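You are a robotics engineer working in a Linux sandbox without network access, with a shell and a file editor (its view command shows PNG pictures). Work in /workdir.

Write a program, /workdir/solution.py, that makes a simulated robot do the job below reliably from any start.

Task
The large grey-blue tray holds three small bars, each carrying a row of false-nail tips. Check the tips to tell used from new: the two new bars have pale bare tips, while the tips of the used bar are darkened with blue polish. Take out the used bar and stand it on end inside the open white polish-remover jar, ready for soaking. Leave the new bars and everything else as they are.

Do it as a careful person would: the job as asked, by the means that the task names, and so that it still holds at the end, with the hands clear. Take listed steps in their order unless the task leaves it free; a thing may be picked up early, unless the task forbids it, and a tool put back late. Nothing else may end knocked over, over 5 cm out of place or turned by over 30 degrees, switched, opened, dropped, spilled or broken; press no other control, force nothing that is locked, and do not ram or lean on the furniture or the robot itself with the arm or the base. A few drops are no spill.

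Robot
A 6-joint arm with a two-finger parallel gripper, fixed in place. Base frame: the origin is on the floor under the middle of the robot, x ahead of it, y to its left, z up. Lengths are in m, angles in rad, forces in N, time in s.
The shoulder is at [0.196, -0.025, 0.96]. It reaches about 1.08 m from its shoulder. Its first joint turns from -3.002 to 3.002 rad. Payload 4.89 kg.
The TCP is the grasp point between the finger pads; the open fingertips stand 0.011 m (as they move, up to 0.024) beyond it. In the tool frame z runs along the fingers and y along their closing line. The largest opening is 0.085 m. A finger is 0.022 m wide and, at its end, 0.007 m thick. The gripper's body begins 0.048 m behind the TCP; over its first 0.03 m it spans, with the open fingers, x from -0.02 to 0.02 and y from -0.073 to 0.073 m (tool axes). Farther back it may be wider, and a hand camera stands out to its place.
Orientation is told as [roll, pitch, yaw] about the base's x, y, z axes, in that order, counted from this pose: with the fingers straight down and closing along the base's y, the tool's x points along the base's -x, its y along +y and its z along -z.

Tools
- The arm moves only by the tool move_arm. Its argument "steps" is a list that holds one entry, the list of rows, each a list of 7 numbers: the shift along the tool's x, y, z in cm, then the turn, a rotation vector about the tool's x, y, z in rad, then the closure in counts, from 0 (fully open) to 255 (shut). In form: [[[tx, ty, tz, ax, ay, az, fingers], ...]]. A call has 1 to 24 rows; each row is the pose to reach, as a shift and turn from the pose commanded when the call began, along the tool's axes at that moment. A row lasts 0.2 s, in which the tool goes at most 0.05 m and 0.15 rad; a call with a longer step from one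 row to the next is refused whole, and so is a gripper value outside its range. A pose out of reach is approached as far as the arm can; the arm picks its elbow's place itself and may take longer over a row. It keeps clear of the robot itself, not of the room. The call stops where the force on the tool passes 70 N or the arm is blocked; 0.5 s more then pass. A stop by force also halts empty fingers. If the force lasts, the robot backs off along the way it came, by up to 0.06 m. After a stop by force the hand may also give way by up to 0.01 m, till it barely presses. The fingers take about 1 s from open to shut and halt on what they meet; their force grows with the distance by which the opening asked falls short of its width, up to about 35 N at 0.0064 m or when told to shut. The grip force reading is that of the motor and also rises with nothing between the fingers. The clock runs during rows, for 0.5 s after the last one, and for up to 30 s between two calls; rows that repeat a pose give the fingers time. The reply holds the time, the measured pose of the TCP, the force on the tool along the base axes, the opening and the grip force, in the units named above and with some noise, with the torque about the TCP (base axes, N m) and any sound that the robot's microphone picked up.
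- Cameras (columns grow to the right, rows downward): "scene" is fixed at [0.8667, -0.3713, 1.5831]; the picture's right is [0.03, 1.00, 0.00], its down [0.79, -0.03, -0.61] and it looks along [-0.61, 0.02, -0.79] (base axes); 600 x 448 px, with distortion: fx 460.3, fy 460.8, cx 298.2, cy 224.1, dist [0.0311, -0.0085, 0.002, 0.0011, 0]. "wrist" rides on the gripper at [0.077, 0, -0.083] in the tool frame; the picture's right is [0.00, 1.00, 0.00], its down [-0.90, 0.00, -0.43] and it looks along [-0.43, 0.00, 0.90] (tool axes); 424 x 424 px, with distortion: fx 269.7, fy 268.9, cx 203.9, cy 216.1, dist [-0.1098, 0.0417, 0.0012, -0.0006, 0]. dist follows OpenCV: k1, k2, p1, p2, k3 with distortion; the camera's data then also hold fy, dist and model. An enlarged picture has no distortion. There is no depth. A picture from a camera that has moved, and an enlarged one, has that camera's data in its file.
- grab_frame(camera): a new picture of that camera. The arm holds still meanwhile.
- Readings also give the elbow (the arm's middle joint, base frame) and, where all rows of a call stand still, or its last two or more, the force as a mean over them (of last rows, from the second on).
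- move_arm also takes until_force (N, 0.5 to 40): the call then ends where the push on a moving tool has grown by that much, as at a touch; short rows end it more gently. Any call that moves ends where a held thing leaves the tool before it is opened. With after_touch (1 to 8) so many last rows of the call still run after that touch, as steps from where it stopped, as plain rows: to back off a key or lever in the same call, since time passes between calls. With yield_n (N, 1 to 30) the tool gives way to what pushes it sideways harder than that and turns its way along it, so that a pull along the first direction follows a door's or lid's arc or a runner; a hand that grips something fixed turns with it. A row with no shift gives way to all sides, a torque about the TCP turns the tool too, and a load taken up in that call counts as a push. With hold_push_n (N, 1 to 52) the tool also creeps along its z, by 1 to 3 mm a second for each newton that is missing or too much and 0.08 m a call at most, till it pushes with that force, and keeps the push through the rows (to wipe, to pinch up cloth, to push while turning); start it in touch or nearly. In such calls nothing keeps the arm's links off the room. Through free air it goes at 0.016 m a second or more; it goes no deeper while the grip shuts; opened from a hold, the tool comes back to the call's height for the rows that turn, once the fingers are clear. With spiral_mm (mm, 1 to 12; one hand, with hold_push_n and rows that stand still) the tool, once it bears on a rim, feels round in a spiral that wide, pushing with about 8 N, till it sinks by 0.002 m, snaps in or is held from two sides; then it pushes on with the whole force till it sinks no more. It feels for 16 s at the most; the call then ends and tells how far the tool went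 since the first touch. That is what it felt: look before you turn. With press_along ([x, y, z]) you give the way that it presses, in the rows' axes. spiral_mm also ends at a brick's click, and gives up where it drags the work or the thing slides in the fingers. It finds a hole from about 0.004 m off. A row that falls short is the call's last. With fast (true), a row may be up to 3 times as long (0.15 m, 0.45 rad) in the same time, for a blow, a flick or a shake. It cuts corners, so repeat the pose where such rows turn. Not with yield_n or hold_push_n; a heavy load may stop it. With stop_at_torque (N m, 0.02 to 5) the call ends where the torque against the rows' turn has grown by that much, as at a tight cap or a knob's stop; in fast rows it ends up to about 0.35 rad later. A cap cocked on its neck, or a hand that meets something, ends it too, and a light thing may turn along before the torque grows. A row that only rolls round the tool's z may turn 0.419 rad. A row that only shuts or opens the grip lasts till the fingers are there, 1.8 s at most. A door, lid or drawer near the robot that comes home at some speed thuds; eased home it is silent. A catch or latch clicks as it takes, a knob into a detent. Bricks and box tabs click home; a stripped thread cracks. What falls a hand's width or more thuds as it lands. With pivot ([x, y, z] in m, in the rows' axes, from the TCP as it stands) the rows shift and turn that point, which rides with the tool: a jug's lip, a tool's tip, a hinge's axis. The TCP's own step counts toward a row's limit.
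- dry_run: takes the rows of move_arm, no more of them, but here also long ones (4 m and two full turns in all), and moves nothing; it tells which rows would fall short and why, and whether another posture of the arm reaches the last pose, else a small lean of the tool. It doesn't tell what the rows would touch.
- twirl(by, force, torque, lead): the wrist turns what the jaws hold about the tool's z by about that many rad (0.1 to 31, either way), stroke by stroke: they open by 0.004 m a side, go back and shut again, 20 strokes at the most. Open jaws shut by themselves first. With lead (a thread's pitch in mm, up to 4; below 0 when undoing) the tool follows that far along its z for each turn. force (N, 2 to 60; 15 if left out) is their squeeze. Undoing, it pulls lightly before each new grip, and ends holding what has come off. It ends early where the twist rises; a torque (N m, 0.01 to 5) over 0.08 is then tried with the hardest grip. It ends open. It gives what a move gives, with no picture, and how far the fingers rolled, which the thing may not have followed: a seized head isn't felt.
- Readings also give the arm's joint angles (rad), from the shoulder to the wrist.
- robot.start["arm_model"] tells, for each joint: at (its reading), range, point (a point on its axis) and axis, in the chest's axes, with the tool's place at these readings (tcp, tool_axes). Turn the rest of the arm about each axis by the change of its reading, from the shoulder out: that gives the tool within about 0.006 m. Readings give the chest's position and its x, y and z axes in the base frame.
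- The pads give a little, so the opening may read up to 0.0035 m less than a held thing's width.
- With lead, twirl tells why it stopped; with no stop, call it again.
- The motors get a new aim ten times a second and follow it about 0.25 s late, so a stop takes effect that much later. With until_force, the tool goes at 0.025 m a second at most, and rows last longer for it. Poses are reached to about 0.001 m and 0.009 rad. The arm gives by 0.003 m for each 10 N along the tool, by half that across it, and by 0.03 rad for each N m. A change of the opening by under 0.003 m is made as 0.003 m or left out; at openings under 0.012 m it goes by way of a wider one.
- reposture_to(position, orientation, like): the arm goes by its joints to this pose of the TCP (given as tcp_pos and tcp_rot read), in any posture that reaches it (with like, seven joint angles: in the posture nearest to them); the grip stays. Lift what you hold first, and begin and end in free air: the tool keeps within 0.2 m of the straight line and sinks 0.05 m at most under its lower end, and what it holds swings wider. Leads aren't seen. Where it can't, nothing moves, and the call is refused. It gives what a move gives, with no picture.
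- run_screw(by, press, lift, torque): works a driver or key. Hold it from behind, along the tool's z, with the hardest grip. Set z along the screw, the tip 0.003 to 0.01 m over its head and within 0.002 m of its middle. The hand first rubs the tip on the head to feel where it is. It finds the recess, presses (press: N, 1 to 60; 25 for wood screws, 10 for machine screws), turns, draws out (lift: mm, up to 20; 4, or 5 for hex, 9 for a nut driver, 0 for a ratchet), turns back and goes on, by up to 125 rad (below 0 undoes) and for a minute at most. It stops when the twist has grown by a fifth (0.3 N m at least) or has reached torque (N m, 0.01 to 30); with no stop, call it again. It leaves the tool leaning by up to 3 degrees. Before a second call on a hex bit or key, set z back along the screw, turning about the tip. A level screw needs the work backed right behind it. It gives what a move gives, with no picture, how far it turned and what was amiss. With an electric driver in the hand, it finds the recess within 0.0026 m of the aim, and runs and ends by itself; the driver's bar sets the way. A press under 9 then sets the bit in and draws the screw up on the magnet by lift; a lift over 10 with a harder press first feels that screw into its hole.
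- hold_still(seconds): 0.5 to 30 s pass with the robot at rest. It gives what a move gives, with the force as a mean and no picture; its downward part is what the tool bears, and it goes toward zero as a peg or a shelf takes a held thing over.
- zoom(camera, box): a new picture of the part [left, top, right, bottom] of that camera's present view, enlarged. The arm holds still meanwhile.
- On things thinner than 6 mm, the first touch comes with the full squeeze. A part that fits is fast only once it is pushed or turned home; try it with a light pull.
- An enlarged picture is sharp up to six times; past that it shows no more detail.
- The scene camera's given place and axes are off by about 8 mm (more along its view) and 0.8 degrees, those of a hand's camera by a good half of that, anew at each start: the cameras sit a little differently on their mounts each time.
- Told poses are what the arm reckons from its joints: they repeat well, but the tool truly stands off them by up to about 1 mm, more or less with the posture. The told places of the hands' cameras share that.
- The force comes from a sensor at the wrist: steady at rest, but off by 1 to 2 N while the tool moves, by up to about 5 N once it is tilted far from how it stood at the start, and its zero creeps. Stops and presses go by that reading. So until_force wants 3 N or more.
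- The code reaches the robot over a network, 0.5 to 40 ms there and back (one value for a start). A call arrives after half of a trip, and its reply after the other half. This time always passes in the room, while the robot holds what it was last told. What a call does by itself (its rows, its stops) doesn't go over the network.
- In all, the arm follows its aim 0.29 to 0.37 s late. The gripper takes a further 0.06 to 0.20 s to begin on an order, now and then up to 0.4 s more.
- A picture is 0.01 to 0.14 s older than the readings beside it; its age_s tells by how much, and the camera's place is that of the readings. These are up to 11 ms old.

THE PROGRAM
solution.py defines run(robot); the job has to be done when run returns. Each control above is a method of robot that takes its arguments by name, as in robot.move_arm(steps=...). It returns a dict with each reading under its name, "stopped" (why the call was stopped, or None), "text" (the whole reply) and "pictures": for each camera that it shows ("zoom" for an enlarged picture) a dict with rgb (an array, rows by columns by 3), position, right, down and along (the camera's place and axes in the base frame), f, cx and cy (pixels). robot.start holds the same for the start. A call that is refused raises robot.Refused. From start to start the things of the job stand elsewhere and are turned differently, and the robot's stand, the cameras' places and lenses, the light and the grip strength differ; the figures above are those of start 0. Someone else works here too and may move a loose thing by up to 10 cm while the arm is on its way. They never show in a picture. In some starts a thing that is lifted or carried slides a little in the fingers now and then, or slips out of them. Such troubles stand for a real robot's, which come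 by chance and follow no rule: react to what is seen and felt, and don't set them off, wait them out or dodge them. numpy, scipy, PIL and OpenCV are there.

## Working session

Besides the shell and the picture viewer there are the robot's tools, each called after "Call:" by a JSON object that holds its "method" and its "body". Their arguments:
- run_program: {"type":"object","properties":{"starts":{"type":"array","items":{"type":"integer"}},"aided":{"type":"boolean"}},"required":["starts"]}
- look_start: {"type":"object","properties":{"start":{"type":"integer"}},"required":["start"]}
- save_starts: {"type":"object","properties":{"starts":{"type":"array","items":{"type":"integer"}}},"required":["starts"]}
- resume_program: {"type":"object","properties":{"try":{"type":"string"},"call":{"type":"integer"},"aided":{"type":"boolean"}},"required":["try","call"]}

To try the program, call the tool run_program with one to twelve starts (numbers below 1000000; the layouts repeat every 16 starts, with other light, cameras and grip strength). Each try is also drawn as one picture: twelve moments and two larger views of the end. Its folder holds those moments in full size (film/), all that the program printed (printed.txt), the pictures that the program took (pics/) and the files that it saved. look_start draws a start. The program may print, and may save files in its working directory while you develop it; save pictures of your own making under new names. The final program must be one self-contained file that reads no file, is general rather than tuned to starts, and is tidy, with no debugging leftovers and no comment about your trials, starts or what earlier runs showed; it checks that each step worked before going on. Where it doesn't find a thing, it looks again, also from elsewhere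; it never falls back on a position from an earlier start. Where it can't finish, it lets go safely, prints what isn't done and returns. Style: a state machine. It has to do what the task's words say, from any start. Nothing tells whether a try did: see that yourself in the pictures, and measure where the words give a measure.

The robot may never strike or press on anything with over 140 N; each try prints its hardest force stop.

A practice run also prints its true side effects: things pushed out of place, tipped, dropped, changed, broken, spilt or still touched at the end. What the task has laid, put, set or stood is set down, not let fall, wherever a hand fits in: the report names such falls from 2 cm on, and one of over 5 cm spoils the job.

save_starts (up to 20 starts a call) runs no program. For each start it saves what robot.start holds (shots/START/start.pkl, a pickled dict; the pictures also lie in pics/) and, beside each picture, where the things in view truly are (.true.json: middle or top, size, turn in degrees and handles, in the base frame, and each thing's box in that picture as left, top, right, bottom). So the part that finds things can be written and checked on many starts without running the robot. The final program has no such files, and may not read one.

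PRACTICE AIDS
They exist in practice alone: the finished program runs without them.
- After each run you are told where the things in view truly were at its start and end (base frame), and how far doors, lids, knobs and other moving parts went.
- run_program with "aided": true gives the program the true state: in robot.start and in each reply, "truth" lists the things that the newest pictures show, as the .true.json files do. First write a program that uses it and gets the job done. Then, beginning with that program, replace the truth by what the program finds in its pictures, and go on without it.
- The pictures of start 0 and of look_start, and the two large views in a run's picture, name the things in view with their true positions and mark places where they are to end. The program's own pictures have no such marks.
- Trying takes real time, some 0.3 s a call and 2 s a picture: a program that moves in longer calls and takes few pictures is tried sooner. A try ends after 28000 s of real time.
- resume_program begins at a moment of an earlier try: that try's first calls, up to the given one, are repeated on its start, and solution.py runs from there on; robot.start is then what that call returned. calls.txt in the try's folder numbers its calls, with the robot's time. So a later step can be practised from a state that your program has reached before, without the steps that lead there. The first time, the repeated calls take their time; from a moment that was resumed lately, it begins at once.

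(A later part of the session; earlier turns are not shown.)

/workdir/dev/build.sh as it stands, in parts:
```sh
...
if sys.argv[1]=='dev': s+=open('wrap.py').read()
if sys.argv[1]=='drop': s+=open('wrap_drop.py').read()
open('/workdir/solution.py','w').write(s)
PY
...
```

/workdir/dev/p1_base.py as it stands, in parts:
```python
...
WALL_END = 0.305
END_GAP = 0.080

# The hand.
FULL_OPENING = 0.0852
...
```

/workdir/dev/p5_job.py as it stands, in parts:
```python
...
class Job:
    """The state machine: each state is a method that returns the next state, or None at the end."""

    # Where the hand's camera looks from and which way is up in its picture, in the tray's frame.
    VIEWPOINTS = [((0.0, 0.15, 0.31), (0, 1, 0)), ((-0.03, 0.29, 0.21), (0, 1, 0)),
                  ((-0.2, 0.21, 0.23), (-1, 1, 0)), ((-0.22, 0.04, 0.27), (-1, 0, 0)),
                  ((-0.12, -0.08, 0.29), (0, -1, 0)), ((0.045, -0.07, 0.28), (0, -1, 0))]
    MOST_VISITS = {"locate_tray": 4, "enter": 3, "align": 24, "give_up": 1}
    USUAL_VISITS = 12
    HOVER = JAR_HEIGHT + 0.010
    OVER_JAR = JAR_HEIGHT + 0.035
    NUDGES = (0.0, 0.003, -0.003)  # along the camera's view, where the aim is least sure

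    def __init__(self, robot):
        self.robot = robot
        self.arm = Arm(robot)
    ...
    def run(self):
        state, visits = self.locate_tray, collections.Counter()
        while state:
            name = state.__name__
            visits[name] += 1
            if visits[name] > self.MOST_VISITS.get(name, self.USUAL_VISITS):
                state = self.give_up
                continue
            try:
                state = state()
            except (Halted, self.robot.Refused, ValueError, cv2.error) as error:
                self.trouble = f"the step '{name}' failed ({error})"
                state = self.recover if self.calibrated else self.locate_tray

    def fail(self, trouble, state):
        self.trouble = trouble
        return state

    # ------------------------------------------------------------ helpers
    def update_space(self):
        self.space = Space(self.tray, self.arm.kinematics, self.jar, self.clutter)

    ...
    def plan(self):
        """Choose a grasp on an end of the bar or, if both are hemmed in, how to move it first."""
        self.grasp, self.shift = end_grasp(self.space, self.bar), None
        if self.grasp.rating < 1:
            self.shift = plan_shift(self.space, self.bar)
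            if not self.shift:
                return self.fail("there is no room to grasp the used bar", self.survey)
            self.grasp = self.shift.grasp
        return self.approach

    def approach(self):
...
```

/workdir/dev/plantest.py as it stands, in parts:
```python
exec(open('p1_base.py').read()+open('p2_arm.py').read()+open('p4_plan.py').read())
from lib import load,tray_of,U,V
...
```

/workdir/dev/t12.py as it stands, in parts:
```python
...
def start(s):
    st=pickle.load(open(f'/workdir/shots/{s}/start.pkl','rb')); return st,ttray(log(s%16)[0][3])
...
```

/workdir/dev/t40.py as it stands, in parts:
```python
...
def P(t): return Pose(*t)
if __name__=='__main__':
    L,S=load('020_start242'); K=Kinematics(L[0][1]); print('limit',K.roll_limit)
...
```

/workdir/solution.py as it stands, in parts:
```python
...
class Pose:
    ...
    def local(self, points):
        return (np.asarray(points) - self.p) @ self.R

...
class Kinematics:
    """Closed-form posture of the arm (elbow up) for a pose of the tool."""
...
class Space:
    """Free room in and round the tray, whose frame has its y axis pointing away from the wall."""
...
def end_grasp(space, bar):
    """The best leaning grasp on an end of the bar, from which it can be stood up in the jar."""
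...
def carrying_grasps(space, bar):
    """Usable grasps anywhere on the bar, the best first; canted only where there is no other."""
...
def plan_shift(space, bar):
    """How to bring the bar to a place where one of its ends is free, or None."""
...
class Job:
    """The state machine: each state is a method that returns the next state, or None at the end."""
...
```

View /workdir/runs/023_start1004/film.png

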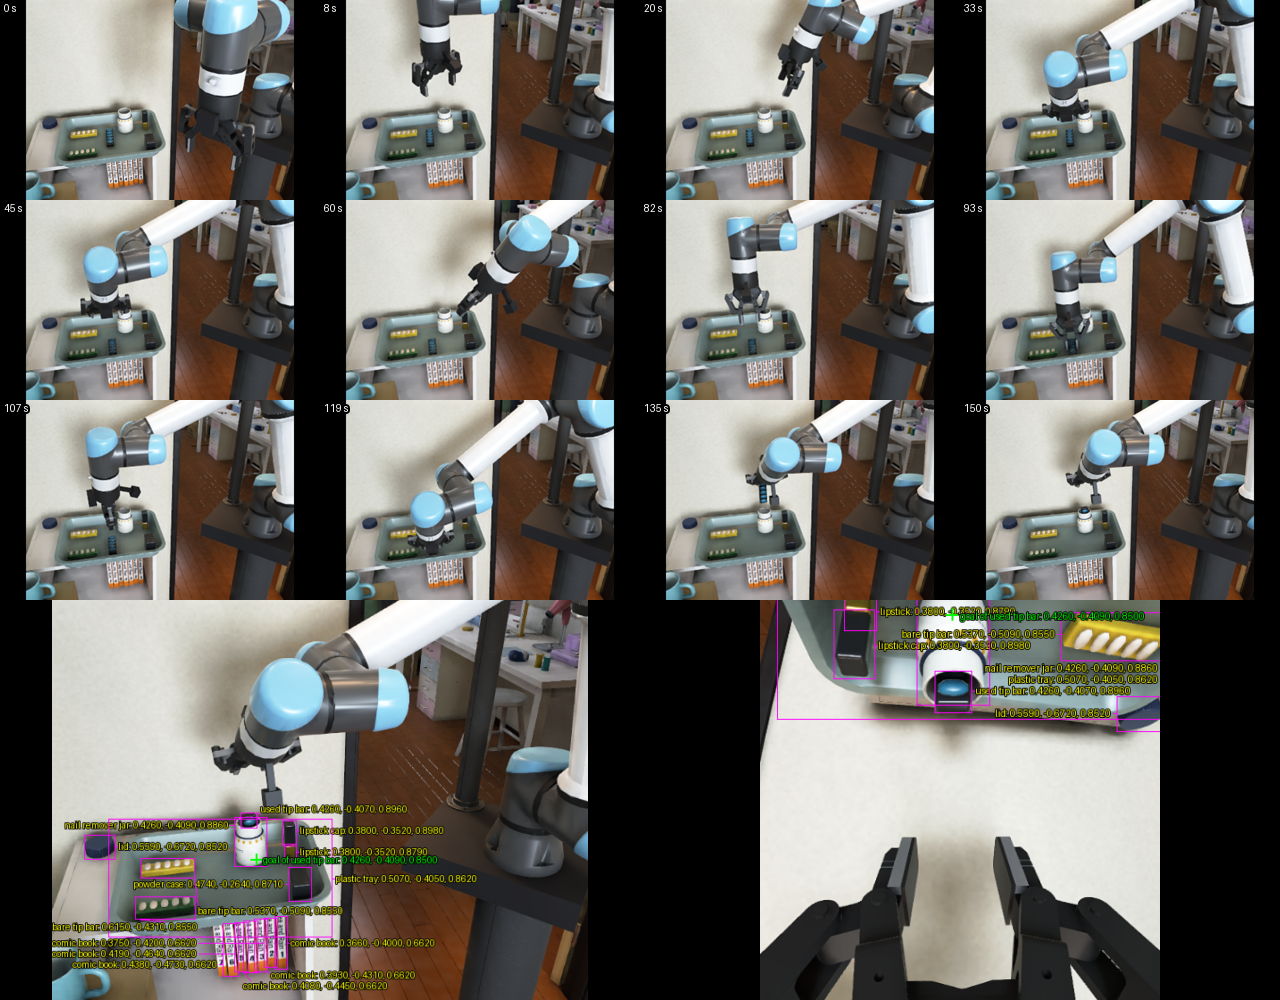

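```bash
cd /workdir/runs && ls 024_start1008 && head -c 1500 024_start1008/calls.txt; echo; cat 024_start1008/printed.txt; ls 024_start1008/pics | head -20; ls 024_start1008/film
```

```text
calls.txt
film
film.png
pics
printed.txt
solution.py
1 0.0 s grab_frame
2 0.1 s zoom
3 0.8 s dry_run
4 3.9 s move_arm
5 8.6 s move_arm
6 11.0 s move_arm
7 11.1 s grab_frame
8 11.1 s zoom
9 13.7 s move_arm
10 13.8 s grab_frame
11 13.8 s zoom
12 17.0 s move_arm
13 17.1 s grab_frame
14 17.1 s zoom
15 20.4 s move_arm
16 20.5 s grab_frame
17 20.6 s zoom
18 25.3 s move_arm
19 25.3 s grab_frame
20 25.4 s zoom
21 28.2 s move_arm
22 28.2 s grab_frame
23 28.3 s zoom
24 31.1 s move_arm
25 33.4 s move_arm
26 33.4 s grab_frame
27 33.5 s zoom
28 34.7 s move_arm
29 39.4 s move_arm
30 40.5 s move_arm
31 40.5 s grab_frame
32 43.6 s move_arm
33 45.7 s move_arm
34 50.4 s move_arm
35 54.5 s move_arm
36 54.5 s grab_frame
37 54.5 s zoom
38 56.8 s move_arm
39 56.9 s grab_frame
40 56.9 s zoom
41 60.0 s move_arm
42 60.1 s grab_frame
43 60.1 s zoom
44 63.2 s move_arm
45 63.2 s grab_frame
46 63.3 s zoom
47 67.8 s move_arm
48 67.8 s grab_frame
49 67.9 s zoom
50 70.4 s move_arm
51 70.4 s grab_frame
52 70.5 s zoom
53 78.5 s move_arm
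54 82.7 s move_arm
55 82.8 s grab_frame
56 82.8 s zoom
57 85.1 s move_arm
58 85.2 s grab_frame
59 85.2 s zoom
60 88.3 s move_arm
61 88.3 s grab_frame
62 88.4 s zoom
63 91.5 s move_arm
64 91.5 s grab_frame
65 91.6 s zoom
66 96.1 s move_arm
67 96.1 s grab_frame
68 96.2 s zoom
69 98.7 s move_arm
70 98.7 s grab_frame
71 98.8 s zoom
72 107.0 s move_arm
73 111.3 s move_arm
74 111.3 s grab_frame
75 111.4 s zoom
76 113.7 s move_arm
77 113.7 s grab_frame
78 113.8 s zoom
79 116.9 s move_arm
80 116.9 s grab_frame
81 117.0 s zoom
82 120.1 s
Done: the used bar stands on end in the jar.
000_scene.json
000_scene.png
000_wrist.json
000_wrist.png
001_scene.json
001_scene.png
002_zoom.json
002_zoom.png
008_wrist.json
008_wrist.png
009_zoom.json
009_zoom.png
012_wrist.json
012_wrist.png
013_zoom.json
013_zoom.png
015_wrist.json
015_wrist.png
016_zoom.json
016_zoom.png
00_0s.png
01_14s.png
02_33s.png
03_54s.png
04_78s.png
05_99s.png
06_120s.png
07_145s.png
08_174s.png
09_210s.png
10_251s.png
11_281s.png
```

View /workdir/runs/024_start1008/film.png

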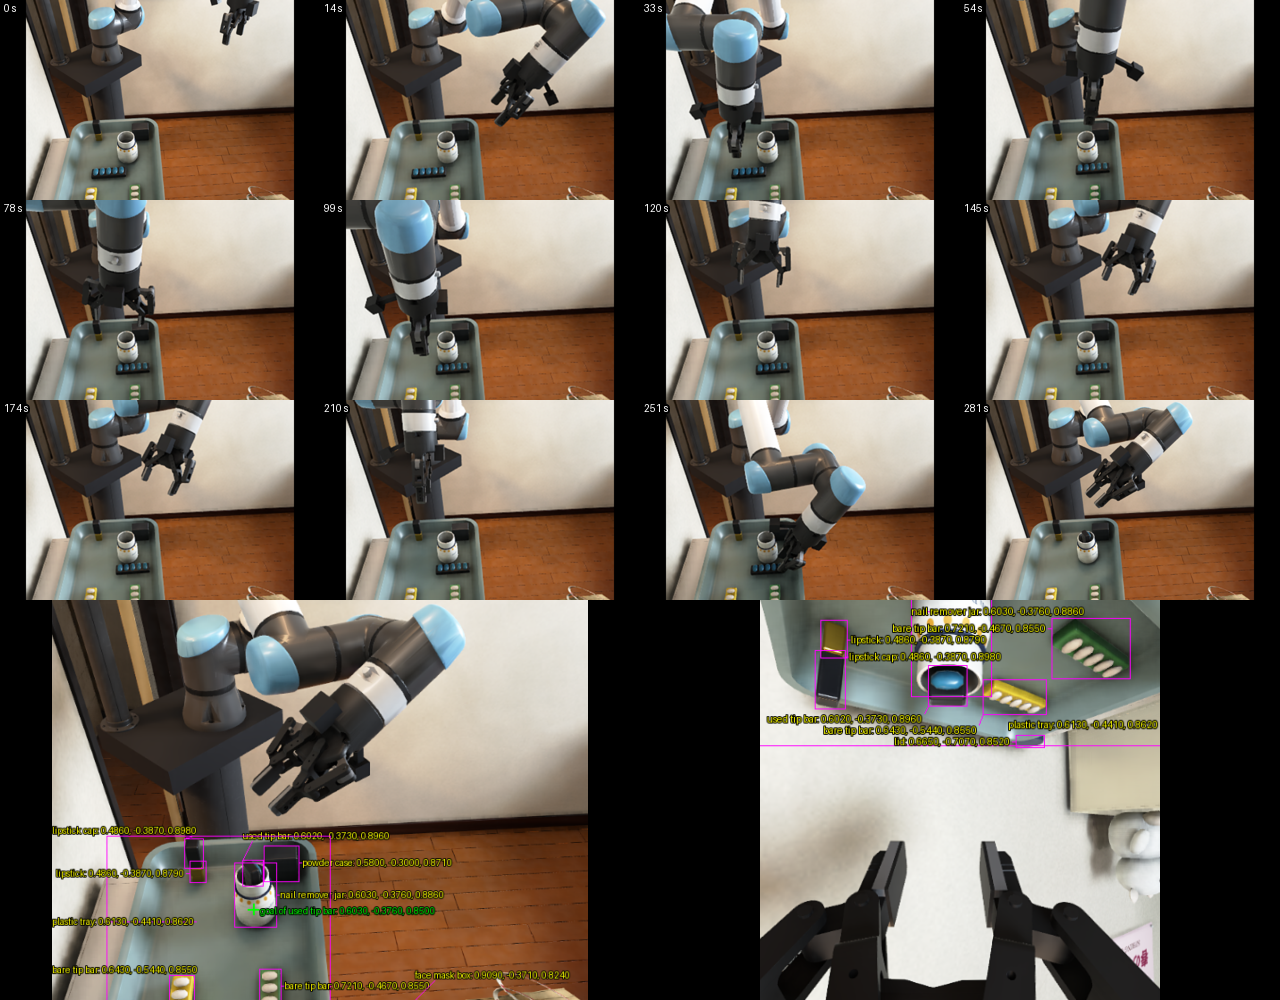

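Call:
{"method": "save_starts", "body": {"starts": [1008,1014,1010,1001]}}

```text
shots/1008: start.pkl, pics/000_scene.true.json, pics/000_wrist.true.json
shots/1014: start.pkl, pics/000_scene.true.json, pics/000_wrist.true.json
shots/1010: start.pkl, pics/000_scene.true.json, pics/000_wrist.true.json
shots/1001: start.pkl, pics/000_scene.true.json, pics/000_wrist.true.json
```

```bash
cd /workdir/runs && for r in 023_start10* 024_start10*; do echo -n "$r: "; awk '{printf "%s", ($4=="move_arm"?"m":($4=="grab_frame"?"g":($4=="zoom"?"z":"d")))}' $r/calls.txt; echo; done; cat 024_start1008/pics/008_wrist.json; echo; ls 024_start1008/pics | grep png | tr '\n' ' '; cat ../dev/wrap.py
```

```text
023_start1000: gzdmmmgzmgzmgzmgzmgzmgzmmgzmmmgmmmmmgzzmgzzmmmgmmmgz
023_start1001: gzdmmmmgzmgzmgzmgzmgzmgzmmgzmmmgmmmmgzmgmgzmgzmgzmgzmmgzmmmgmmmmmmmmmgzmmmgmmmmmgzzmgzzmmmgmmmgz
023_start1002: gzdmmmgzmgzmgzmgzmgzmgzmmgzmmmgmmmmmmmgzmgzmgzmgzmgzmgzmmgzmmmgmmmmmgzzmgzzmmmgmmmgz
023_start1003: gzdmmmmgzmgzmgzmgzmgzmgzmmgzmmmgmmmmmgzzmgzzmmmgmmmgz
023_start1004: gzzdmmmgzmgzmgzmgzmgzmgzmmgzmmmgmmmmgzmgzmgzmgzmgzmgzmmmgzmmmgmmmmmmmmmmgzmmmgmmmmmgzzmgzzmmmgmmmgz
023_start1005: gzdmmmmgzmgzmgzmgzmgzmgzmmgzmmmgmmmmmmmmmgzmmmgmmmmmgzzmgzzmmmgmmmgz
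023_start1006: gzzdmmmgzmgzmgmgzmgzmgzmmmgzmmmgmmmmmmmmmmgzmmmgmmmmmgzzmgzzmmmgmmmgz
023_start1007: gzdmmmgzmgzmgzmgzmgzmgzmmgzmmmgmmmmmmmmgzmgzmgzmgzmgzmgzmmgzmmmgmmmmmgzzmgzzmmmgmmmgz
024_start1008: gzdmmmgzmgzmgzmgzmgzmgzmmgzmmmgmmmmgzmgzmgzmgzmgzmgzmmgzmgzmgzmgzmgzmgzmmgzmgzmgzmgzmgzmgzmmgzmgzmgzmgzmgzmgzmmgzmgzmgzmgzmgzmgzmmgzmgzmgzmgzmgzmgzmmgzmmmgmmmmmmmmmgzmmmgmmmmmgzzmgzzmmmgmmmgz
024_start1009: gzdmmmgzmgzmgzmgzmgzmgzmmgzmmmgmmmmmgzzmgzzmmmgmmmgz
024_start1010: gzzzdmmmgzmgzmgzmgzmgzmgzmmgzmmmgmmmmmmmgzmgzmgzmgzmgzmgzmmgzmmmgmmmmmmmgzmgzmgzmgzmgzmgzmmgzmmmgmmmmmgzzmgzzmmmgmmmgz
024_start1011: gzzdmmmgzmgzmgzmgzmgzmgzmmgzmmmgmmmmmgzzmgzzmmmgmmmgz
024_start1012: gzdmmmgzmgzmgzmgzmgzmgzmmgzmmmgmmmmmgzzmgzzmmmgmmmgz
024_start1013: gzdmmmgzmgzmgzmgzmgzmgzmmgzmmmgmmmmmgzzmgzzmmmgmmmgz
024_start1014: gzdmmmmmgzmgzmgzmgzmgzmgzmmgzmmmgmmmmgzmgzmgzmgzmgzmgzmmgzmmmgmmmmmmmmmgzmmmgmmmmmmmgzmgzmgzmgzmgzmgzmmgzmmmgmmmmmgzzmgzzmmmgmmmgz
024_start1015: gzdmmmgzmgzmgzmgzmgzmgzmmgzmmmgmmmmmmmmmgzmmmgmmmmmgzzmgzzmmmgmmmgz
{"position": [0.7253, -0.3303, 1.1546], "right": [0.7148, -0.6993, -0.0017], "down": [-0.5719, -0.586, 0.574], "along": [-0.4023, -0.4093, -0.8189], "f": 269.7, "cx": 203.9, "cy": 216.1, "fy": 268.9, "dist": [-0.1098, 0.0417, 0.0012, -0.0006, 0], "model": "radial", "age_s": 0.042}
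000_scene.png 000_wrist.png 001_scene.png 002_zoom.png 008_wrist.png 009_zoom.png 012_wrist.png 013_zoom.png 015_wrist.png 016_zoom.png 019_wrist.png 020_zoom.png 022_wrist.png 023_zoom.png 026_wrist.png 027_zoom.png 031_wrist.png 032_zoom.png 037_wrist.png 044_wrist.png 045_zoom.png 047_wrist.png 048_zoom.png 051_wrist.png 052_zoom.png 054_wrist.png 055_zoom.png 058_wrist.png 059_zoom.png 061_wrist.png 062_zoom.png 066_wrist.png 067_zoom.png 070_wrist.png 071_zoom.png 073_wrist.png 074_zoom.png 077_wrist.png 078_zoom.png 080_wrist.png 081_zoom.png 084_wrist.png 085_zoom.png 089_wrist.png 090_zoom.png 093_wrist.png 094_zoom.png 096_wrist.png 097_zoom.png 100_wrist.png 101_zoom.png 103_wrist.png 104_zoom.png 107_wrist.png 108_zoom.png 112_wrist.png 113_zoom.png 115_wrist.png 116_zoom.png 119_wrist.png 120_zoom.png 122_wrist.png 123_zoom.png 126_wrist.png 127_zoom.png 129_wrist.png 130_zoom.png 134_wrist.png 135_zoom.png 137_wrist.png 138_zoom.png 141_wrist.png 142_zoom.png 144_wrist.png 145_zoom.png 147_wrist.png 148_zoom.png 151_wrist.png 152_zoom.png 156_wrist.png 157_zoom.png 159_wrist.png 160_zoom.png 162_wrist.png 163_zoom.png 165_wrist.png 166_zoom.png 169_wrist.png 170_zoom.png 172_wrist.png 173_zoom.png 176_wrist.png 177_zoom.png 182_wrist.png 193_wrist.png 194_zoom.png 199_wrist.png 206_wrist.png 207_zoom.png 208_zoom.png 210_wrist.png 211_zoom.png 212_zoom.png 216_wrist.png 221_wrist.png 222_zoom.png 

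# ======== development wrapper
import pickle, time
def run(robot):
    log=[]; T={}; t0=time.time()
    class Proxy:
        Refused=robot.Refused; start=robot.start
        def __getattr__(s,name):
            def call(**kw):
                o=getattr(robot,name)(**kw)
                for x in o.get('truth',[]) or []: T[x['name']]=x
                if o.get('pictures') and name in('grab_frame','zoom'):
                    log.append((cur[0]+('Z' if name=='zoom' else ''),o,(job.arm.pose.p,job.arm.pose.R,job.arm.opening),dict(T)))
                if o.get('stopped'): dbg('   stop:',o['stopped'][:150],o.get('contact_force'))
                if 't' in o: cur[1]=o['t']
                return o
            return call
    def dbg(*a):
        with open('dbg.txt','a') as f: print(*a,file=f)
    for x in robot.start.get('truth',[]) or []: T[x['name']]=x
    log.append(('start',robot.start,None,dict(T)))
    cur=['',0]; job=Job(Proxy()); seq=[]; snaps=[]; fails=[]; f0=job.fail; job.fail=lambda t,s:(fails.append(t),f0(t,s))[1]
    def wrapped(name,f):
        def g():
            cur[0]=name; fails.clear()
            try: nxt=f()
            except Exception as e:
                dbg(name,'EXC',repr(e)[:200]); seq.append(name+'!('+str(e)[:60]+')'); raise
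            tr=fails[-1] if fails else None
            seq.append(name+(f'({tr})' if tr else ''))
            r=lambda v:np.round(1e3*np.asarray(v),1)
            m=[name,'->',nxt and nxt.__name__,tr or '','t %.0f'%cur[1],'open %.4f'%job.arm.opening]
            b=T.get('used tip bar'); j=T.get('remover jar')
            if job.tray is not None:
                if name in('locate_tray','survey'): m+=['tray',np.round(job.tray.p,4),'%.1f'%np.degrees(np.arctan2(job.tray.R[1,0],job.tray.R[0,0]))]
                if b: m+=['bar',r(job.tray.local(b['centre'])),b['yaw'],b['tilt']]
                if b and job.bar is not None and name in('survey','approach'): m+=['err',r(job.bar([0,0,.003])-b['centre'])]
                if b and name=='align': m+=['held',r(job.held.p),'seat',r(seated_height(job.held))]
                if j and job.jar is not None and name in('survey','align'): m+=['jarerr',r(job.jar+[0,0,.004]-j['top'])]
                if name=='plan': m+=['rating %.2f'%job.grasp.rating,'shift' if job.shift else '']
            dbg(*m)
            snaps.append((name,{k:(v.p,v.R) if isinstance(v,Pose) else v for k,v in vars(job).items() if k in('tray','jar','bar','held','bearing','clutter')},(job.wrist.correction.p,job.wrist.correction.R)))
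            return nxt
        g.__name__=name; return g
    for name in 'locate_tray enter survey plan approach grip move_aside stand_up align seek_jar insert release verify finish put_back recover give_up'.split():
        setattr(job,name,wrapped(name,getattr(job,name)))
    try: job.run()
    finally:
        print(' '.join(s for s in seq if s not in('plan','grip','release','verify','finish')))
        dbg('real %.0f s'%(time.time()-t0)); pickle.dump(log,open('log.pkl','wb')); pickle.dump(snaps,open('snaps.pkl','wb'))
```

```bash
cd /workdir/dev && cat > replay.py <<'PY'
"""Replay a run's pictures through the Job offline (dev only)."""
import sys, glob, json, pickle, importlib.util, numpy as np
from PIL import Image
from scipy.spatial.transform import Rotation
def load(path):
    spec=importlib.util.spec_from_file_location('sol',path); m=importlib.util.module_from_spec(spec); sys.modules['sol']=m; spec.loader.exec_module(m); return m
class Fake:
    class Refused(Exception): pass
    def __init__(s,run,start):
        s.start=pickle.load(open(f'/workdir/shots/{start}/start.pkl','rb'))
        s.files=[f for f in sorted(glob.glob(run+'/pics/*.png')) if '/000_' not in f]
        s.p=np.array(s.start['tcp_pos'],float); s.R=Rotation.from_euler('xyz',s.start['tcp_rot']).as_matrix()@np.diag([-1.,1,-1]); s.w=0.0852
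    def pic(s,name):
        f=s.files.pop(0); assert name in f,(name,f); s.last=f
        d=json.load(open(f[:-3]+'json')); d['rgb']=np.array(Image.open(f).convert('RGB')); return {'pictures':{name:d}}
    def grab_frame(s,camera): return s.pic(camera)
    def zoom(s,camera,box): return s.pic('zoom')
    def dry_run(s,steps): return {'text':''}
    def move_arm(s,steps,**kw):
        r=np.array(steps[0][-1]); s.p=s.p+s.R@r[:3]/100; s.R=s.R@Rotation.from_rotvec(r[3:6]).as_matrix()
        s.w=0.0852*(1-r[6]/255) if r[6]<255 else 0.025
        return {'tcp_pos':s.p,'tcp_rot':Rotation.from_matrix(s.R@np.diag([-1.,1,-1])).as_euler('xyz'),'width':s.w,'stopped':None}
if __name__=='__main__':
    run=sys.argv[1]; start=run.split('start')[-1].strip('/')
    S=load(sys.argv[2] if len(sys.argv)>2 else run+'/solution.py'); fake=Fake(run,start); job=S.Job(fake)
    st=job.locate_tray; snaps=[]
    while st:
        job.trouble=''; n=st.__name__
        try: st=st()
        except Exception as e: print('EXC',repr(e)); break
        print(n,'->',st and st.__name__,job.trouble,fake.last[-14:], '' if job.bar is None else (np.round(1e3*job.tray.local(job.bar.p),1), np.round(1e3*job.tray.local(job.jar),1), np.round(job.bar.R[2],2)), 'rating %.2f'%job.grasp.rating if n=='plan' else '',flush=True)
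        if n=='survey': snaps.append({k:(v.p,v.R) if isinstance(v,S.Pose) else v for k,v in vars(job).items() if k in('tray','jar','bar','clutter')})
    pickle.dump(snaps,open(f'/tmp/snaps{start}.pkl','wb'))
PY
time python3 replay.py /workdir/runs/024_start1008
```

```text
locate_tray -> enter  s/002_zoom.png  
enter -> survey  s/002_zoom.png  
survey -> plan  s/027_zoom.png (array([  1.8, -12.5,   6. ]), array([-56.,  38.,   0.]), array([0., 0., 1.])) 
plan -> approach  s/027_zoom.png (array([  1.8, -12.5,   6. ]), array([-56.,  38.,   0.]), array([0., 0., 1.])) rating 3.22
approach -> recover the used bar has been moved /037_wrist.png (array([  2. , -12.7,   6. ]), array([-56.,  38.,   0.]), array([0., 0., 1.])) 
recover -> survey  /037_wrist.png (array([  2. , -12.7,   6. ]), array([-56.,  38.,   0.]), array([0., 0., 1.])) 
survey -> plan  s/062_zoom.png (array([-6.4, 51.6,  6.3]), array([-56.,  38.,   0.]), array([ 0.01, -0.  ,  1.  ])) 
plan -> survey there is no room to grasp the used bar s/062_zoom.png (array([-6.4, 51.6,  6.3]), array([-56.,  38.,   0.]), array([ 0.01, -0.  ,  1.  ])) rating -1.13
survey -> plan  s/085_zoom.png (array([-6.2, 51.7,  6.5]), array([-56.,  38.,   0.]), array([0.01, 0.  , 1.  ])) 
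plan -> survey there is no room to grasp the used bar s/085_zoom.png (array([-6.2, 51.7,  6.5]), array([-56.,  38.,   0.]), array([0.01, 0.  , 1.  ])) rating -1.07
survey -> plan  s/108_zoom.png (array([-6.3, 51.8,  6.4]), array([-56.,  38.,   0.]), array([ 0.01, -0.  ,  1.  ])) 
plan -> survey there is no room to grasp the used bar s/108_zoom.png (array([-6.3, 51.8,  6.4]), array([-56.,  38.,   0.]), array([ 0.01, -0.  ,  1.  ])) rating -1.06
survey -> plan  s/130_zoom.png (array([-6.3, 51.7,  6.2]), array([-56.,  38.,   0.]), array([ 0.01, -0.  ,  1.  ])) 
plan -> survey there is no room to grasp the used bar s/130_zoom.png (array([-6.3, 51.7,  6.2]), array([-56.,  38.,   0.]), array([ 0.01, -0.  ,  1.  ])) rating -1.08
survey -> plan  s/152_zoom.png (array([-6.3, 51.7,  6.4]), array([-56.,  38.,   0.]), array([ 0.01, -0.  ,  1.  ])) 
plan -> survey there is no room to grasp the used bar s/152_zoom.png (array([-6.3, 51.7,  6.4]), array([-56.,  38.,   0.]), array([ 0.01, -0.  ,  1.  ])) rating -1.25
survey -> plan  s/173_zoom.png (array([-6.4, 51.6,  6.4]), array([-56.,  38.,   0.]), array([0.01, 0.  , 1.  ])) 
plan -> approach  s/173_zoom.png (array([-6.4, 51.6,  6.4]), array([-56.,  38.,   0.]), array([0.01, 0.  , 1.  ])) rating 2.40
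approach -> grip  /182_wrist.png (array([-6.2, 51.4,  6.4]), array([-56.,  38.,   0.]), array([0.01, 0.  , 1.  ])) 
grip -> move_aside  /182_wrist.png (array([-6.2, 51.4,  6.4]), array([-56.,  38.,   0.]), array([ 0.01, -0.  ,  1.  ])) 
move_aside -> plan  /182_wrist.png (array([-6.4, 37.5,  6. ]), array([-56.,  38.,   0.]), array([-0., -0.,  1.])) 
plan -> approach  /182_wrist.png (array([-6.4, 37.5,  6. ]), array([-56.,  38.,   0.]), array([-0., -0.,  1.])) rating 2.55
approach -> grip  /199_wrist.png (array([-5.9, 37.3,  6. ]), array([-56.,  38.,   0.]), array([-0., -0.,  1.])) 
grip -> stand_up  /199_wrist.png (array([-5.9, 37.3,  6. ]), array([-56.,  38.,   0.]), array([0., 0., 1.])) 
stand_up -> align  /199_wrist.png (array([-5.9, 37.3,  6. ]), array([-56.,  38.,   0.]), array([0., 0., 1.])) 
align -> align  s/208_zoom.png (array([-5.9, 37.3,  6. ]), array([-55.6,  36. ,   0. ]), array([0., 0., 1.])) 
align -> insert  s/212_zoom.png (array([-5.9, 37.3,  6. ]), array([-55.6,  36.4,   0. ]), array([0., 0., 1.])) 
insert -> release  /216_wrist.png (array([-5.9, 37.3,  6. ]), array([-55.6,  36.4,   0. ]), array([0., 0., 1.])) 
release -> verify  /216_wrist.png (array([-5.9, 37.3,  6. ]), array([-55.6,  36.4,   0. ]), array([0., 0., 1.])) 
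verify -> finish  s/222_zoom.png (array([-5.9, 37.3,  6. ]), array([-55.6,  36.4,   0. ]), array([0., 0., 1.])) 
Done: the used bar stands on end in the jar.
finish -> None  s/222_zoom.png (array([-5.9, 37.3,  6. ]), array([-55.6,  36.4,   0. ]), array([0., 0., 1.])) 
real	0m27.613s
user	0m26.067s
sys	0m0.995s
```

```bash
cd /workdir/dev && cat > t50.py <<'PY'
import replay, pickle, numpy as np, cv2, time
S=replay.load('/workdir/solution.py')
start=pickle.load(open('/workdir/shots/1008/start.pkl','rb')); K=S.Kinematics(start)
snaps=pickle.load(open('/tmp/snaps1008.pkl','rb')); ims=[]
for s in snaps:
    tray=S.Pose(*s['tray']); bar=S.Pose(*s['bar']); sp=S.Space(tray,K,s['jar'],s['clutter'])
    gs=S.carrying_grasps(sp,bar)
    print(len(gs),[(round(g.rating,2),np.round(1e3*bar.local(g.tool.p)[0]),round(np.degrees(np.arccos(-g.tool.R[2,2])))) for g in gs[:6]])
    im=cv2.applyColorMap(np.clip(s['clutter']/0.08*255,0,255).astype(np.uint8),cv2.COLORMAP_JET)
    im=cv2.resize(im,None,fx=2,fy=2,interpolation=cv2.INTER_NEAREST)
    px=lambda p:(lambda l:(int((l[1]+.16)*1000),int((l[0]+.2)*1000)))(tray.local(p))
    cv2.circle(im,px(s['jar']),28,(255,255,255),1)
    cv2.polylines(im,[cv2.convexHull(np.array([px(p) for p in bar(S.BAR_CORNERS)]))],True,(255,255,255),1)
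    ims.append(im)
ims.append(ims[0]*0)
cv2.imwrite('/tmp/cl.png',np.vstack([np.hstack(ims[:4]),np.hstack(ims[4:8])]))
PY
python3 t50.py
```

```text
52 [(np.float64(2.54), np.float64(-5.0), 8), (np.float64(3.22), np.float64(-13.0), 8), (np.float64(2.54), np.float64(-5.0), 8), (np.float64(2.66), np.float64(-21.0), 8), (np.float64(1.75), np.float64(0.0), 0), (np.float64(1.75), np.float64(0.0), 0)]
0 []
0 []
0 []
0 []
0 []
38 [(np.float64(2.67), np.float64(31.0), 16), (np.float64(2.46), np.float64(36.0), 8), (np.float64(3.14), np.float64(34.0), 24), (np.float64(2.4), np.float64(39.0), 16), (np.float64(2.67), np.float64(31.0), 16), (np.float64(2.46), np.float64(36.0), 8)]
```

View /tmp/cl.png

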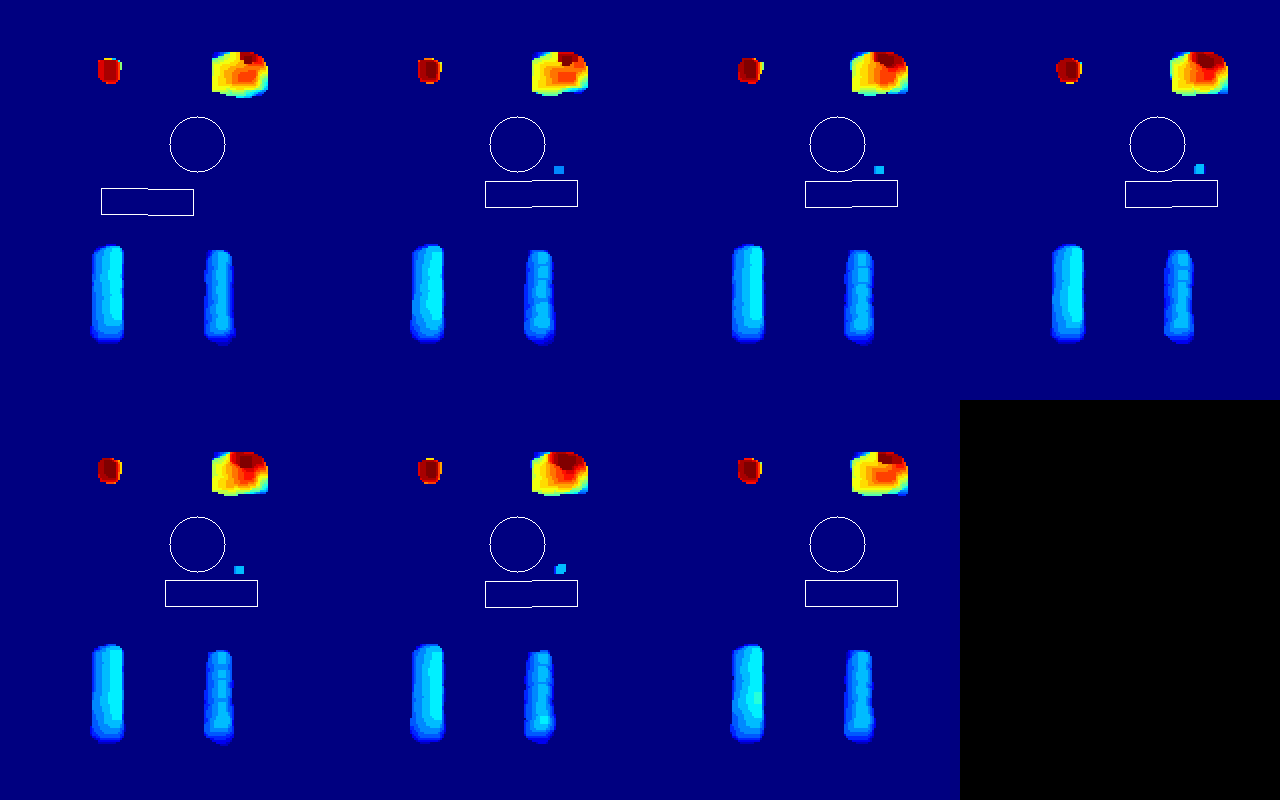

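```bash
cd /workdir/dev && cat > t51.py <<'PY'
import glob, pickle, numpy as np
from scipy import ndimage
rows=[]; n=0
for f in sorted(glob.glob('/workdir/runs/*/snaps.pkl')):
    if int(f.split('/')[3][:3])<17: continue
    for name,s,_ in pickle.load(open(f,'rb')):
        c=s.get('clutter')
        if name!='survey' or np.ndim(c)==0: continue
        n+=1
        lab,k=ndimage.label(c>0)
        d=[]
        for i,sl in enumerate(ndimage.find_objects(lab),1):
            m=lab==i; cx,cy=ndimage.center_of_mass(m)
            d.append((int(m.sum()*4),int(cx*2-200),int(cy*2-160),int(1e3*c[m].max()),int(4*ndimage.distance_transform_edt(m).max())))
        rows+= [(f.split('/')[3],*x) for x in d]
print(n,'maps')
a=np.array([r[1:] for r in rows])
print(np.histogram(a[:,0],[0,80,100,150,200,250,300,350,400,500,700,1000,1500,2000,3000,9000]))
for r in sorted(rows,key=lambda r:r[1])[:45]: print(r)
PY
python3 t51.py
```

```text
136 maps
(array([  0,   0,   1,   6,   3,   5,   1,   0,  12, 118,   2,   4,   0,
       274, 134]), array([   0,   80,  100,  150,  200,  250,  300,  350,  400,  500,  700,
       1000, 1500, 2000, 3000, 9000]))
('018_start204', 112, -59, -102, 25, 11)
('018_start200', 156, -67, -100, 28, 12)
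('021_start242', 156, -36, -77, 33, 12)
('021_start242', 196, -35, -78, 33, 14)
('021_start242', 196, -35, -78, 33, 14)
('021_start242', 196, -35, -78, 33, 14)
('021_start242', 196, -35, -78, 33, 14)
('018_start201', 208, -25, 97, 20, 12)
('020_start236', 220, -53, -101, 41, 12)
('020_start236', 244, -53, -101, 45, 12)
('019_start220', 252, -50, -102, 45, 12)
('019_start220', 268, -53, -102, 49, 12)
('022_start252', 280, -53, -101, 49, 12)
('022_start252', 284, -52, -101, 49, 12)
('022_start252', 296, -54, -101, 45, 12)
('022_start252', 320, -52, -101, 49, 12)
('018_start210', 448, -129, -53, 77, 20)
('017_start135', 460, -129, -52, 81, 21)
('017_start159', 468, -129, -52, 81, 21)
('017_start1', 476, -130, -51, 81, 21)
('017_start112', 476, -129, -51, 85, 23)
('020_start242', 476, -129, -53, 85, 21)
('019_start220', 484, -129, -54, 85, 24)
('021_start241', 484, -129, -52, 81, 23)
('018_start207', 488, -129, -52, 81, 21)
('020_start242', 488, -129, -53, 85, 21)
('019_start222', 492, -129, -51, 85, 23)
('021_start242', 496, -129, -53, 85, 22)
('019_start217', 500, -130, -52, 85, 23)
('020_start236', 500, -131, -52, 85, 23)
('018_start205', 504, -129, -51, 85, 21)
('021_start232', 504, -129, -52, 85, 23)
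('022_start243', 504, -129, -50, 81, 23)
('017_start123', 508, -130, -51, 81, 23)
('020_start241', 508, -129, -52, 81, 23)
('020_start241', 508, -129, -52, 81, 23)
('020_start241', 508, -129, -52, 81, 23)
('020_start241', 508, -129, -52, 81, 23)
('020_start241', 508, -129, -52, 81, 23)
('020_start241', 508, -129, -52, 81, 23)
('020_start241', 508, -129, -52, 81, 23)
('020_start241', 508, -129, -52, 81, 23)
('021_start234', 508, -129, -53, 81, 24)
('022_start242', 508, -128, -52, 85, 21)
('018_start201', 512, -129, -51, 85, 23)
```

```bash
cd /workdir/dev && for s in 024_start1014 024_start1010 023_start1001; do echo == $s; python3 replay.py /workdir/runs/$s 2>&1 | cut -c1-200 | grep -v '^locate\|^enter'; done
```

```text
== 024_start1014
survey -> plan  s/030_zoom.png (array([  2.2, -13.5,   6. ]), array([-88.,   8.,   0.]), array([0., 0., 1.])) 
plan -> approach  s/030_zoom.png (array([  2.2, -13.5,   6. ]), array([-88.,   8.,   0.]), array([0., 0., 1.])) rating 4.61
approach -> recover the used bar has been moved /040_wrist.png (array([  2.6, -13.7,   6. ]), array([-88.,   8.,   0.]), array([0., 0., 1.])) 
recover -> survey  /040_wrist.png (array([  2.6, -13.7,   6. ]), array([-88.,   8.,   0.]), array([0., 0., 1.])) 
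survey -> plan  s/065_zoom.png (array([-11.5,  53.9,   5.8]), array([-88.,   8.,   0.]), array([ 0., -0.,  1.])) 
plan -> approach  s/065_zoom.png (array([-11.5,  53.9,   5.8]), array([-88.,   8.,   0.]), array([ 0., -0.,  1.])) rating 8.61
approach -> grip  /075_wrist.png (array([-11.8,  54.2,   5.8]), array([-88.,   8.,   0.]), array([ 0., -0.,  1.])) 
grip -> move_aside  /075_wrist.png (array([-11.8,  54.2,   5.8]), array([-88.,   8.,   0.]), array([ 0., -0.,  1.])) 
move_aside -> plan  /075_wrist.png (array([-18.4,  32.7,   6. ]), array([-88.,   8.,   0.]), array([ 0., -0.,  1.])) 
plan -> approach  /075_wrist.png (array([-18.4,  32.7,   6. ]), array([-88.,   8.,   0.]), array([ 0., -0.,  1.])) rating 2.67
approach -> grip  /094_wrist.png (array([-18.9,  32.4,   6. ]), array([-88.,   8.,   0.]), array([ 0., -0.,  1.])) 
grip -> stand_up  /094_wrist.png (array([-18.9,  32.4,   6. ]), array([-88.,   8.,   0.]), array([0., 0., 1.])) 
stand_up -> align  /094_wrist.png (array([-18.9,  32.4,   6. ]), array([-88.,   8.,   0.]), array([0., 0., 1.])) 
EXC AssertionError(('zoom', '/workdir/runs/024_start1014/pics/107_wrist.png'))
== 024_start1010
survey -> plan  s/029_zoom.png (array([  1.8, -13.5,   6. ]), array([-68., -25.,   0.]), array([0., 0., 1.])) 
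plan -> approach  s/029_zoom.png (array([  1.8, -13.5,   6. ]), array([-68., -25.,   0.]), array([0., 0., 1.])) rating 4.66
approach -> grip  /039_wrist.png (array([  1.7, -14. ,   6. ]), array([-68., -25.,   0.]), array([0., 0., 1.])) 
grip -> stand_up  /039_wrist.png (array([  1.7, -14. ,   6. ]), array([-68., -25.,   0.]), array([-0., -0.,  1.])) 
stand_up -> align  /039_wrist.png (array([  1.7, -14. ,   6. ]), array([-68., -25.,   0.]), array([-0., -0.,  1.])) 
align -> put_back the used bar has slid too far in the fingers s/051_zoom.png (array([  1.7, -14. ,   6. ]), array([-68., -25.,   0.]), array([-0., -0.,  1.])) 
put_back -> recover  s/051_zoom.png (array([ 15.8, -14. ,   6. ]), array([-68., -25.,   0.]), array([ 0., -0.,  1.])) 
recover -> survey  s/051_zoom.png (array([ 15.8, -14. ,   6. ]), array([-68., -25.,   0.]), array([ 0., -0.,  1.])) 
survey -> plan  s/073_zoom.png (array([ 0.4, -9.6,  6.1]), array([-68., -26.,   0.]), array([-0., -0.,  1.])) 
plan -> approach  s/073_zoom.png (array([ 0.4, -9.6,  6.1]), array([-68., -26.,   0.]), array([-0., -0.,  1.])) rating 4.35
EXC AssertionError(('zoom', '/workdir/runs/024_start1010/pics/089_wrist.png'))
== 023_start1001
survey -> plan  s/027_zoom.png (array([  3.4, -12.9,   6. ]), array([-60.,  76.,   0.]), array([0., 0., 1.])) 
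plan -> approach  s/027_zoom.png (array([  3.4, -12.9,   6. ]), array([-60.,  76.,   0.]), array([0., 0., 1.])) rating 4.99
approach -> recover the used bar has been moved /037_wrist.png (array([  3.6, -12.5,   6. ]), array([-60.,  76.,   0.]), array([0., 0., 1.])) 
recover -> survey  /037_wrist.png (array([  3.6, -12.5,   6. ]), array([-60.,  76.,   0.]), array([0., 0., 1.])) 
survey -> plan  s/061_zoom.png (array([-64.2, -24.4,   6.3]), array([-60.,  76.,   0.]), array([ 0., -0.,  1.])) 
plan -> approach  s/061_zoom.png (array([-64.2, -24.4,   6.3]), array([-60.,  76.,   0.]), array([ 0., -0.,  1.])) rating 4.36
approach -> grip  /071_wrist.png (array([-64.3, -24.1,   6.3]), array([-60.,  76.,   0.]), array([ 0., -0.,  1.])) 
grip -> move_aside  /071_wrist.png (array([-64.3, -24.1,   6.3]), array([-60.,  76.,   0.]), array([ 0., -0.,  1.])) 
move_aside -> plan  /071_wrist.png (array([-64.2, -24.4,   6. ]), array([-60.,  76.,   0.]), array([ 0., -0.,  1.])) 
plan -> approach  /071_wrist.png (array([-64.2, -24.4,   6. ]), array([-60.,  76.,   0.]), array([ 0., -0.,  1.])) rating 5.70
approach -> grip  /090_wrist.png (array([-65.1, -24.9,   6. ]), array([-60.,  76.,   0.]), array([ 0., -0.,  1.])) 
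grip -> stand_up  /090_wrist.png (array([-65.1, -24.9,   6. ]), array([-60.,  76.,   0.]), array([ 0., -0.,  1.])) 
stand_up -> align  /090_wrist.png (array([-65.1, -24.9,   6. ]), array([-60.,  76.,   0.]), array([ 0., -0.,  1.])) 
align -> align  s/100_zoom.png (array([-65.1, -24.9,   6. ]), array([-59.6,  75.6,   0. ]), array([ 0., -0.,  1.])) 
align -> insert  s/104_zoom.png (array([-65.1, -24.9,   6. ]), array([-59.6,  75.6,   0. ]), array([ 0., -0.,  1.])) 
insert -> release  /109_wrist.png (array([-65.1, -24.9,   6. ]), array([-59.6,  75.6,   0. ]), array([ 0., -0.,  1.])) 
release -> verify  /109_wrist.png (array([-65.1, -24.9,   6. ]), array([-59.6,  75.6,   0. ]), array([ 0., -0.,  1.])) 
verify -> finish  s/115_zoom.png (array([-65.1, -24.9,   6. ]), array([-59.6,  75.6,   0. ]), array([ 0., -0.,  1.])) 
Done: the used bar stands on end in the jar.
finish -> None  s/115_zoom.png (array([-65.1, -24.9,   6. ]), array([-59.6,  75.6,   0. ]), array([ 0., -0.,  1.])) 
```

```bash
cd /workdir/dev && cp ../solution.py final_v3_16of16.py && python3 - <<'PY'
def rep(f, a, b):
    s=open(f).read()
    assert s.count(a)==1, (f,a,s.count(a))
    open(f,'w').write(s.replace(a,b))
s=open('p3d_clutter.py').read().rstrip('\n')
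s+='''


def without_specks(height):
    """The heights less the patches that are too narrow to be a thing."""
    cores = ndimage.distance_transform_edt(height > 0, Space.CELL) >= NARROWEST_THING / 2
    return height * ndimage.binary_propagation(cores, mask=height > 0)
'''
open('p3d_clutter.py','w').write(s)
rep('p1_base.py','END_GAP = 0.080\n','END_GAP = 0.080\nNARROWEST_THING = 0.016\n')
rep('p5_job.py','''                return self.fail("there is no room to grasp the used bar", self.survey)
            self.grasp = self.shift.grasp
        return self.approach
''','''                return self.fail("there is no room to grasp the used bar", self.drop_specks)
            self.grasp = self.shift.grasp
        return self.approach

    def drop_specks(self):
        """Plan again without the specks that half-hidden places leave in the map, or look anew."""
        clutter = without_specks(self.clutter)
        if np.array_equal(clutter, self.clutter):
            return self.survey
        self.clutter = clutter
        self.update_space()
        return self.plan
''')
rep('p5_job.py','MOST_VISITS = {"locate_tray": 4, "enter": 3, "align": 24, "give_up": 1}','MOST_VISITS = {"locate_tray": 4, "enter": 3, "plan": 24, "align": 24, "give_up": 1}')
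rep('p5_job.py','''                self.trouble = f"the step '{name}' failed ({error})"
                state = self.recover if self.calibrated else self.locate_tray
''','''                state = self.fail(f"the step '{name}' failed ({error})",
                                  self.recover if self.calibrated else self.locate_tray)
''')
rep('p5_job.py','''    def fail(self, trouble, state):
        self.trouble = trouble
''','''    def fail(self, trouble, state):
        print(f"Setback: {trouble}.")
        self.trouble = trouble
''')
for f in ('wrap.py','wrap_drop.py'):
    s=open(f).read(); open(f,'w').write(s.replace("survey plan approach","survey plan drop_specks approach"))
PY
./build.sh final; grep -n '.\{101,\}' ../solution.py
cat > t52.py <<'PY'
import replay, glob, pickle, numpy as np
from scipy import ndimage
S=replay.load('/workdir/solution.py')
import collections
cnt=collections.Counter()
for f in sorted(glob.glob('/workdir/runs/*/snaps.pkl')):
    if int(f.split('/')[3][:3])<17: continue
    for name,s,_ in pickle.load(open(f,'rb')):
        c=s.get('clutter')
        if name!='survey' or np.ndim(c)==0: continue
        cnt[(ndimage.label(c>0)[1],ndimage.label(S.without_specks(c)>0)[1])]+=1
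print('patches (before, after): maps',dict(cnt))
K=S.Kinematics(pickle.load(open('/workdir/shots/1008/start.pkl','rb')))
for s in pickle.load(open('/tmp/snaps1008.pkl','rb'))[1:]:
    tray=S.Pose(*s['tray']); bar=S.Pose(*s['bar']); sp=S.Space(tray,K,s['jar'],S.without_specks(s['clutter']))
    sh=S.plan_shift(sp,bar); print(round(S.end_grasp(sp,bar).rating,2), sh and round(sh.grasp.rating,2))
PY
python3 t52.py
```

```text
1424 /workdir/solution.py
patches (before, after): maps {(4, 4): 120, (5, 4): 16}
-0.73 2.4
-0.74 2.36
-0.74 2.35
-0.74 2.37
-0.74 2.37
-0.73 2.4
```

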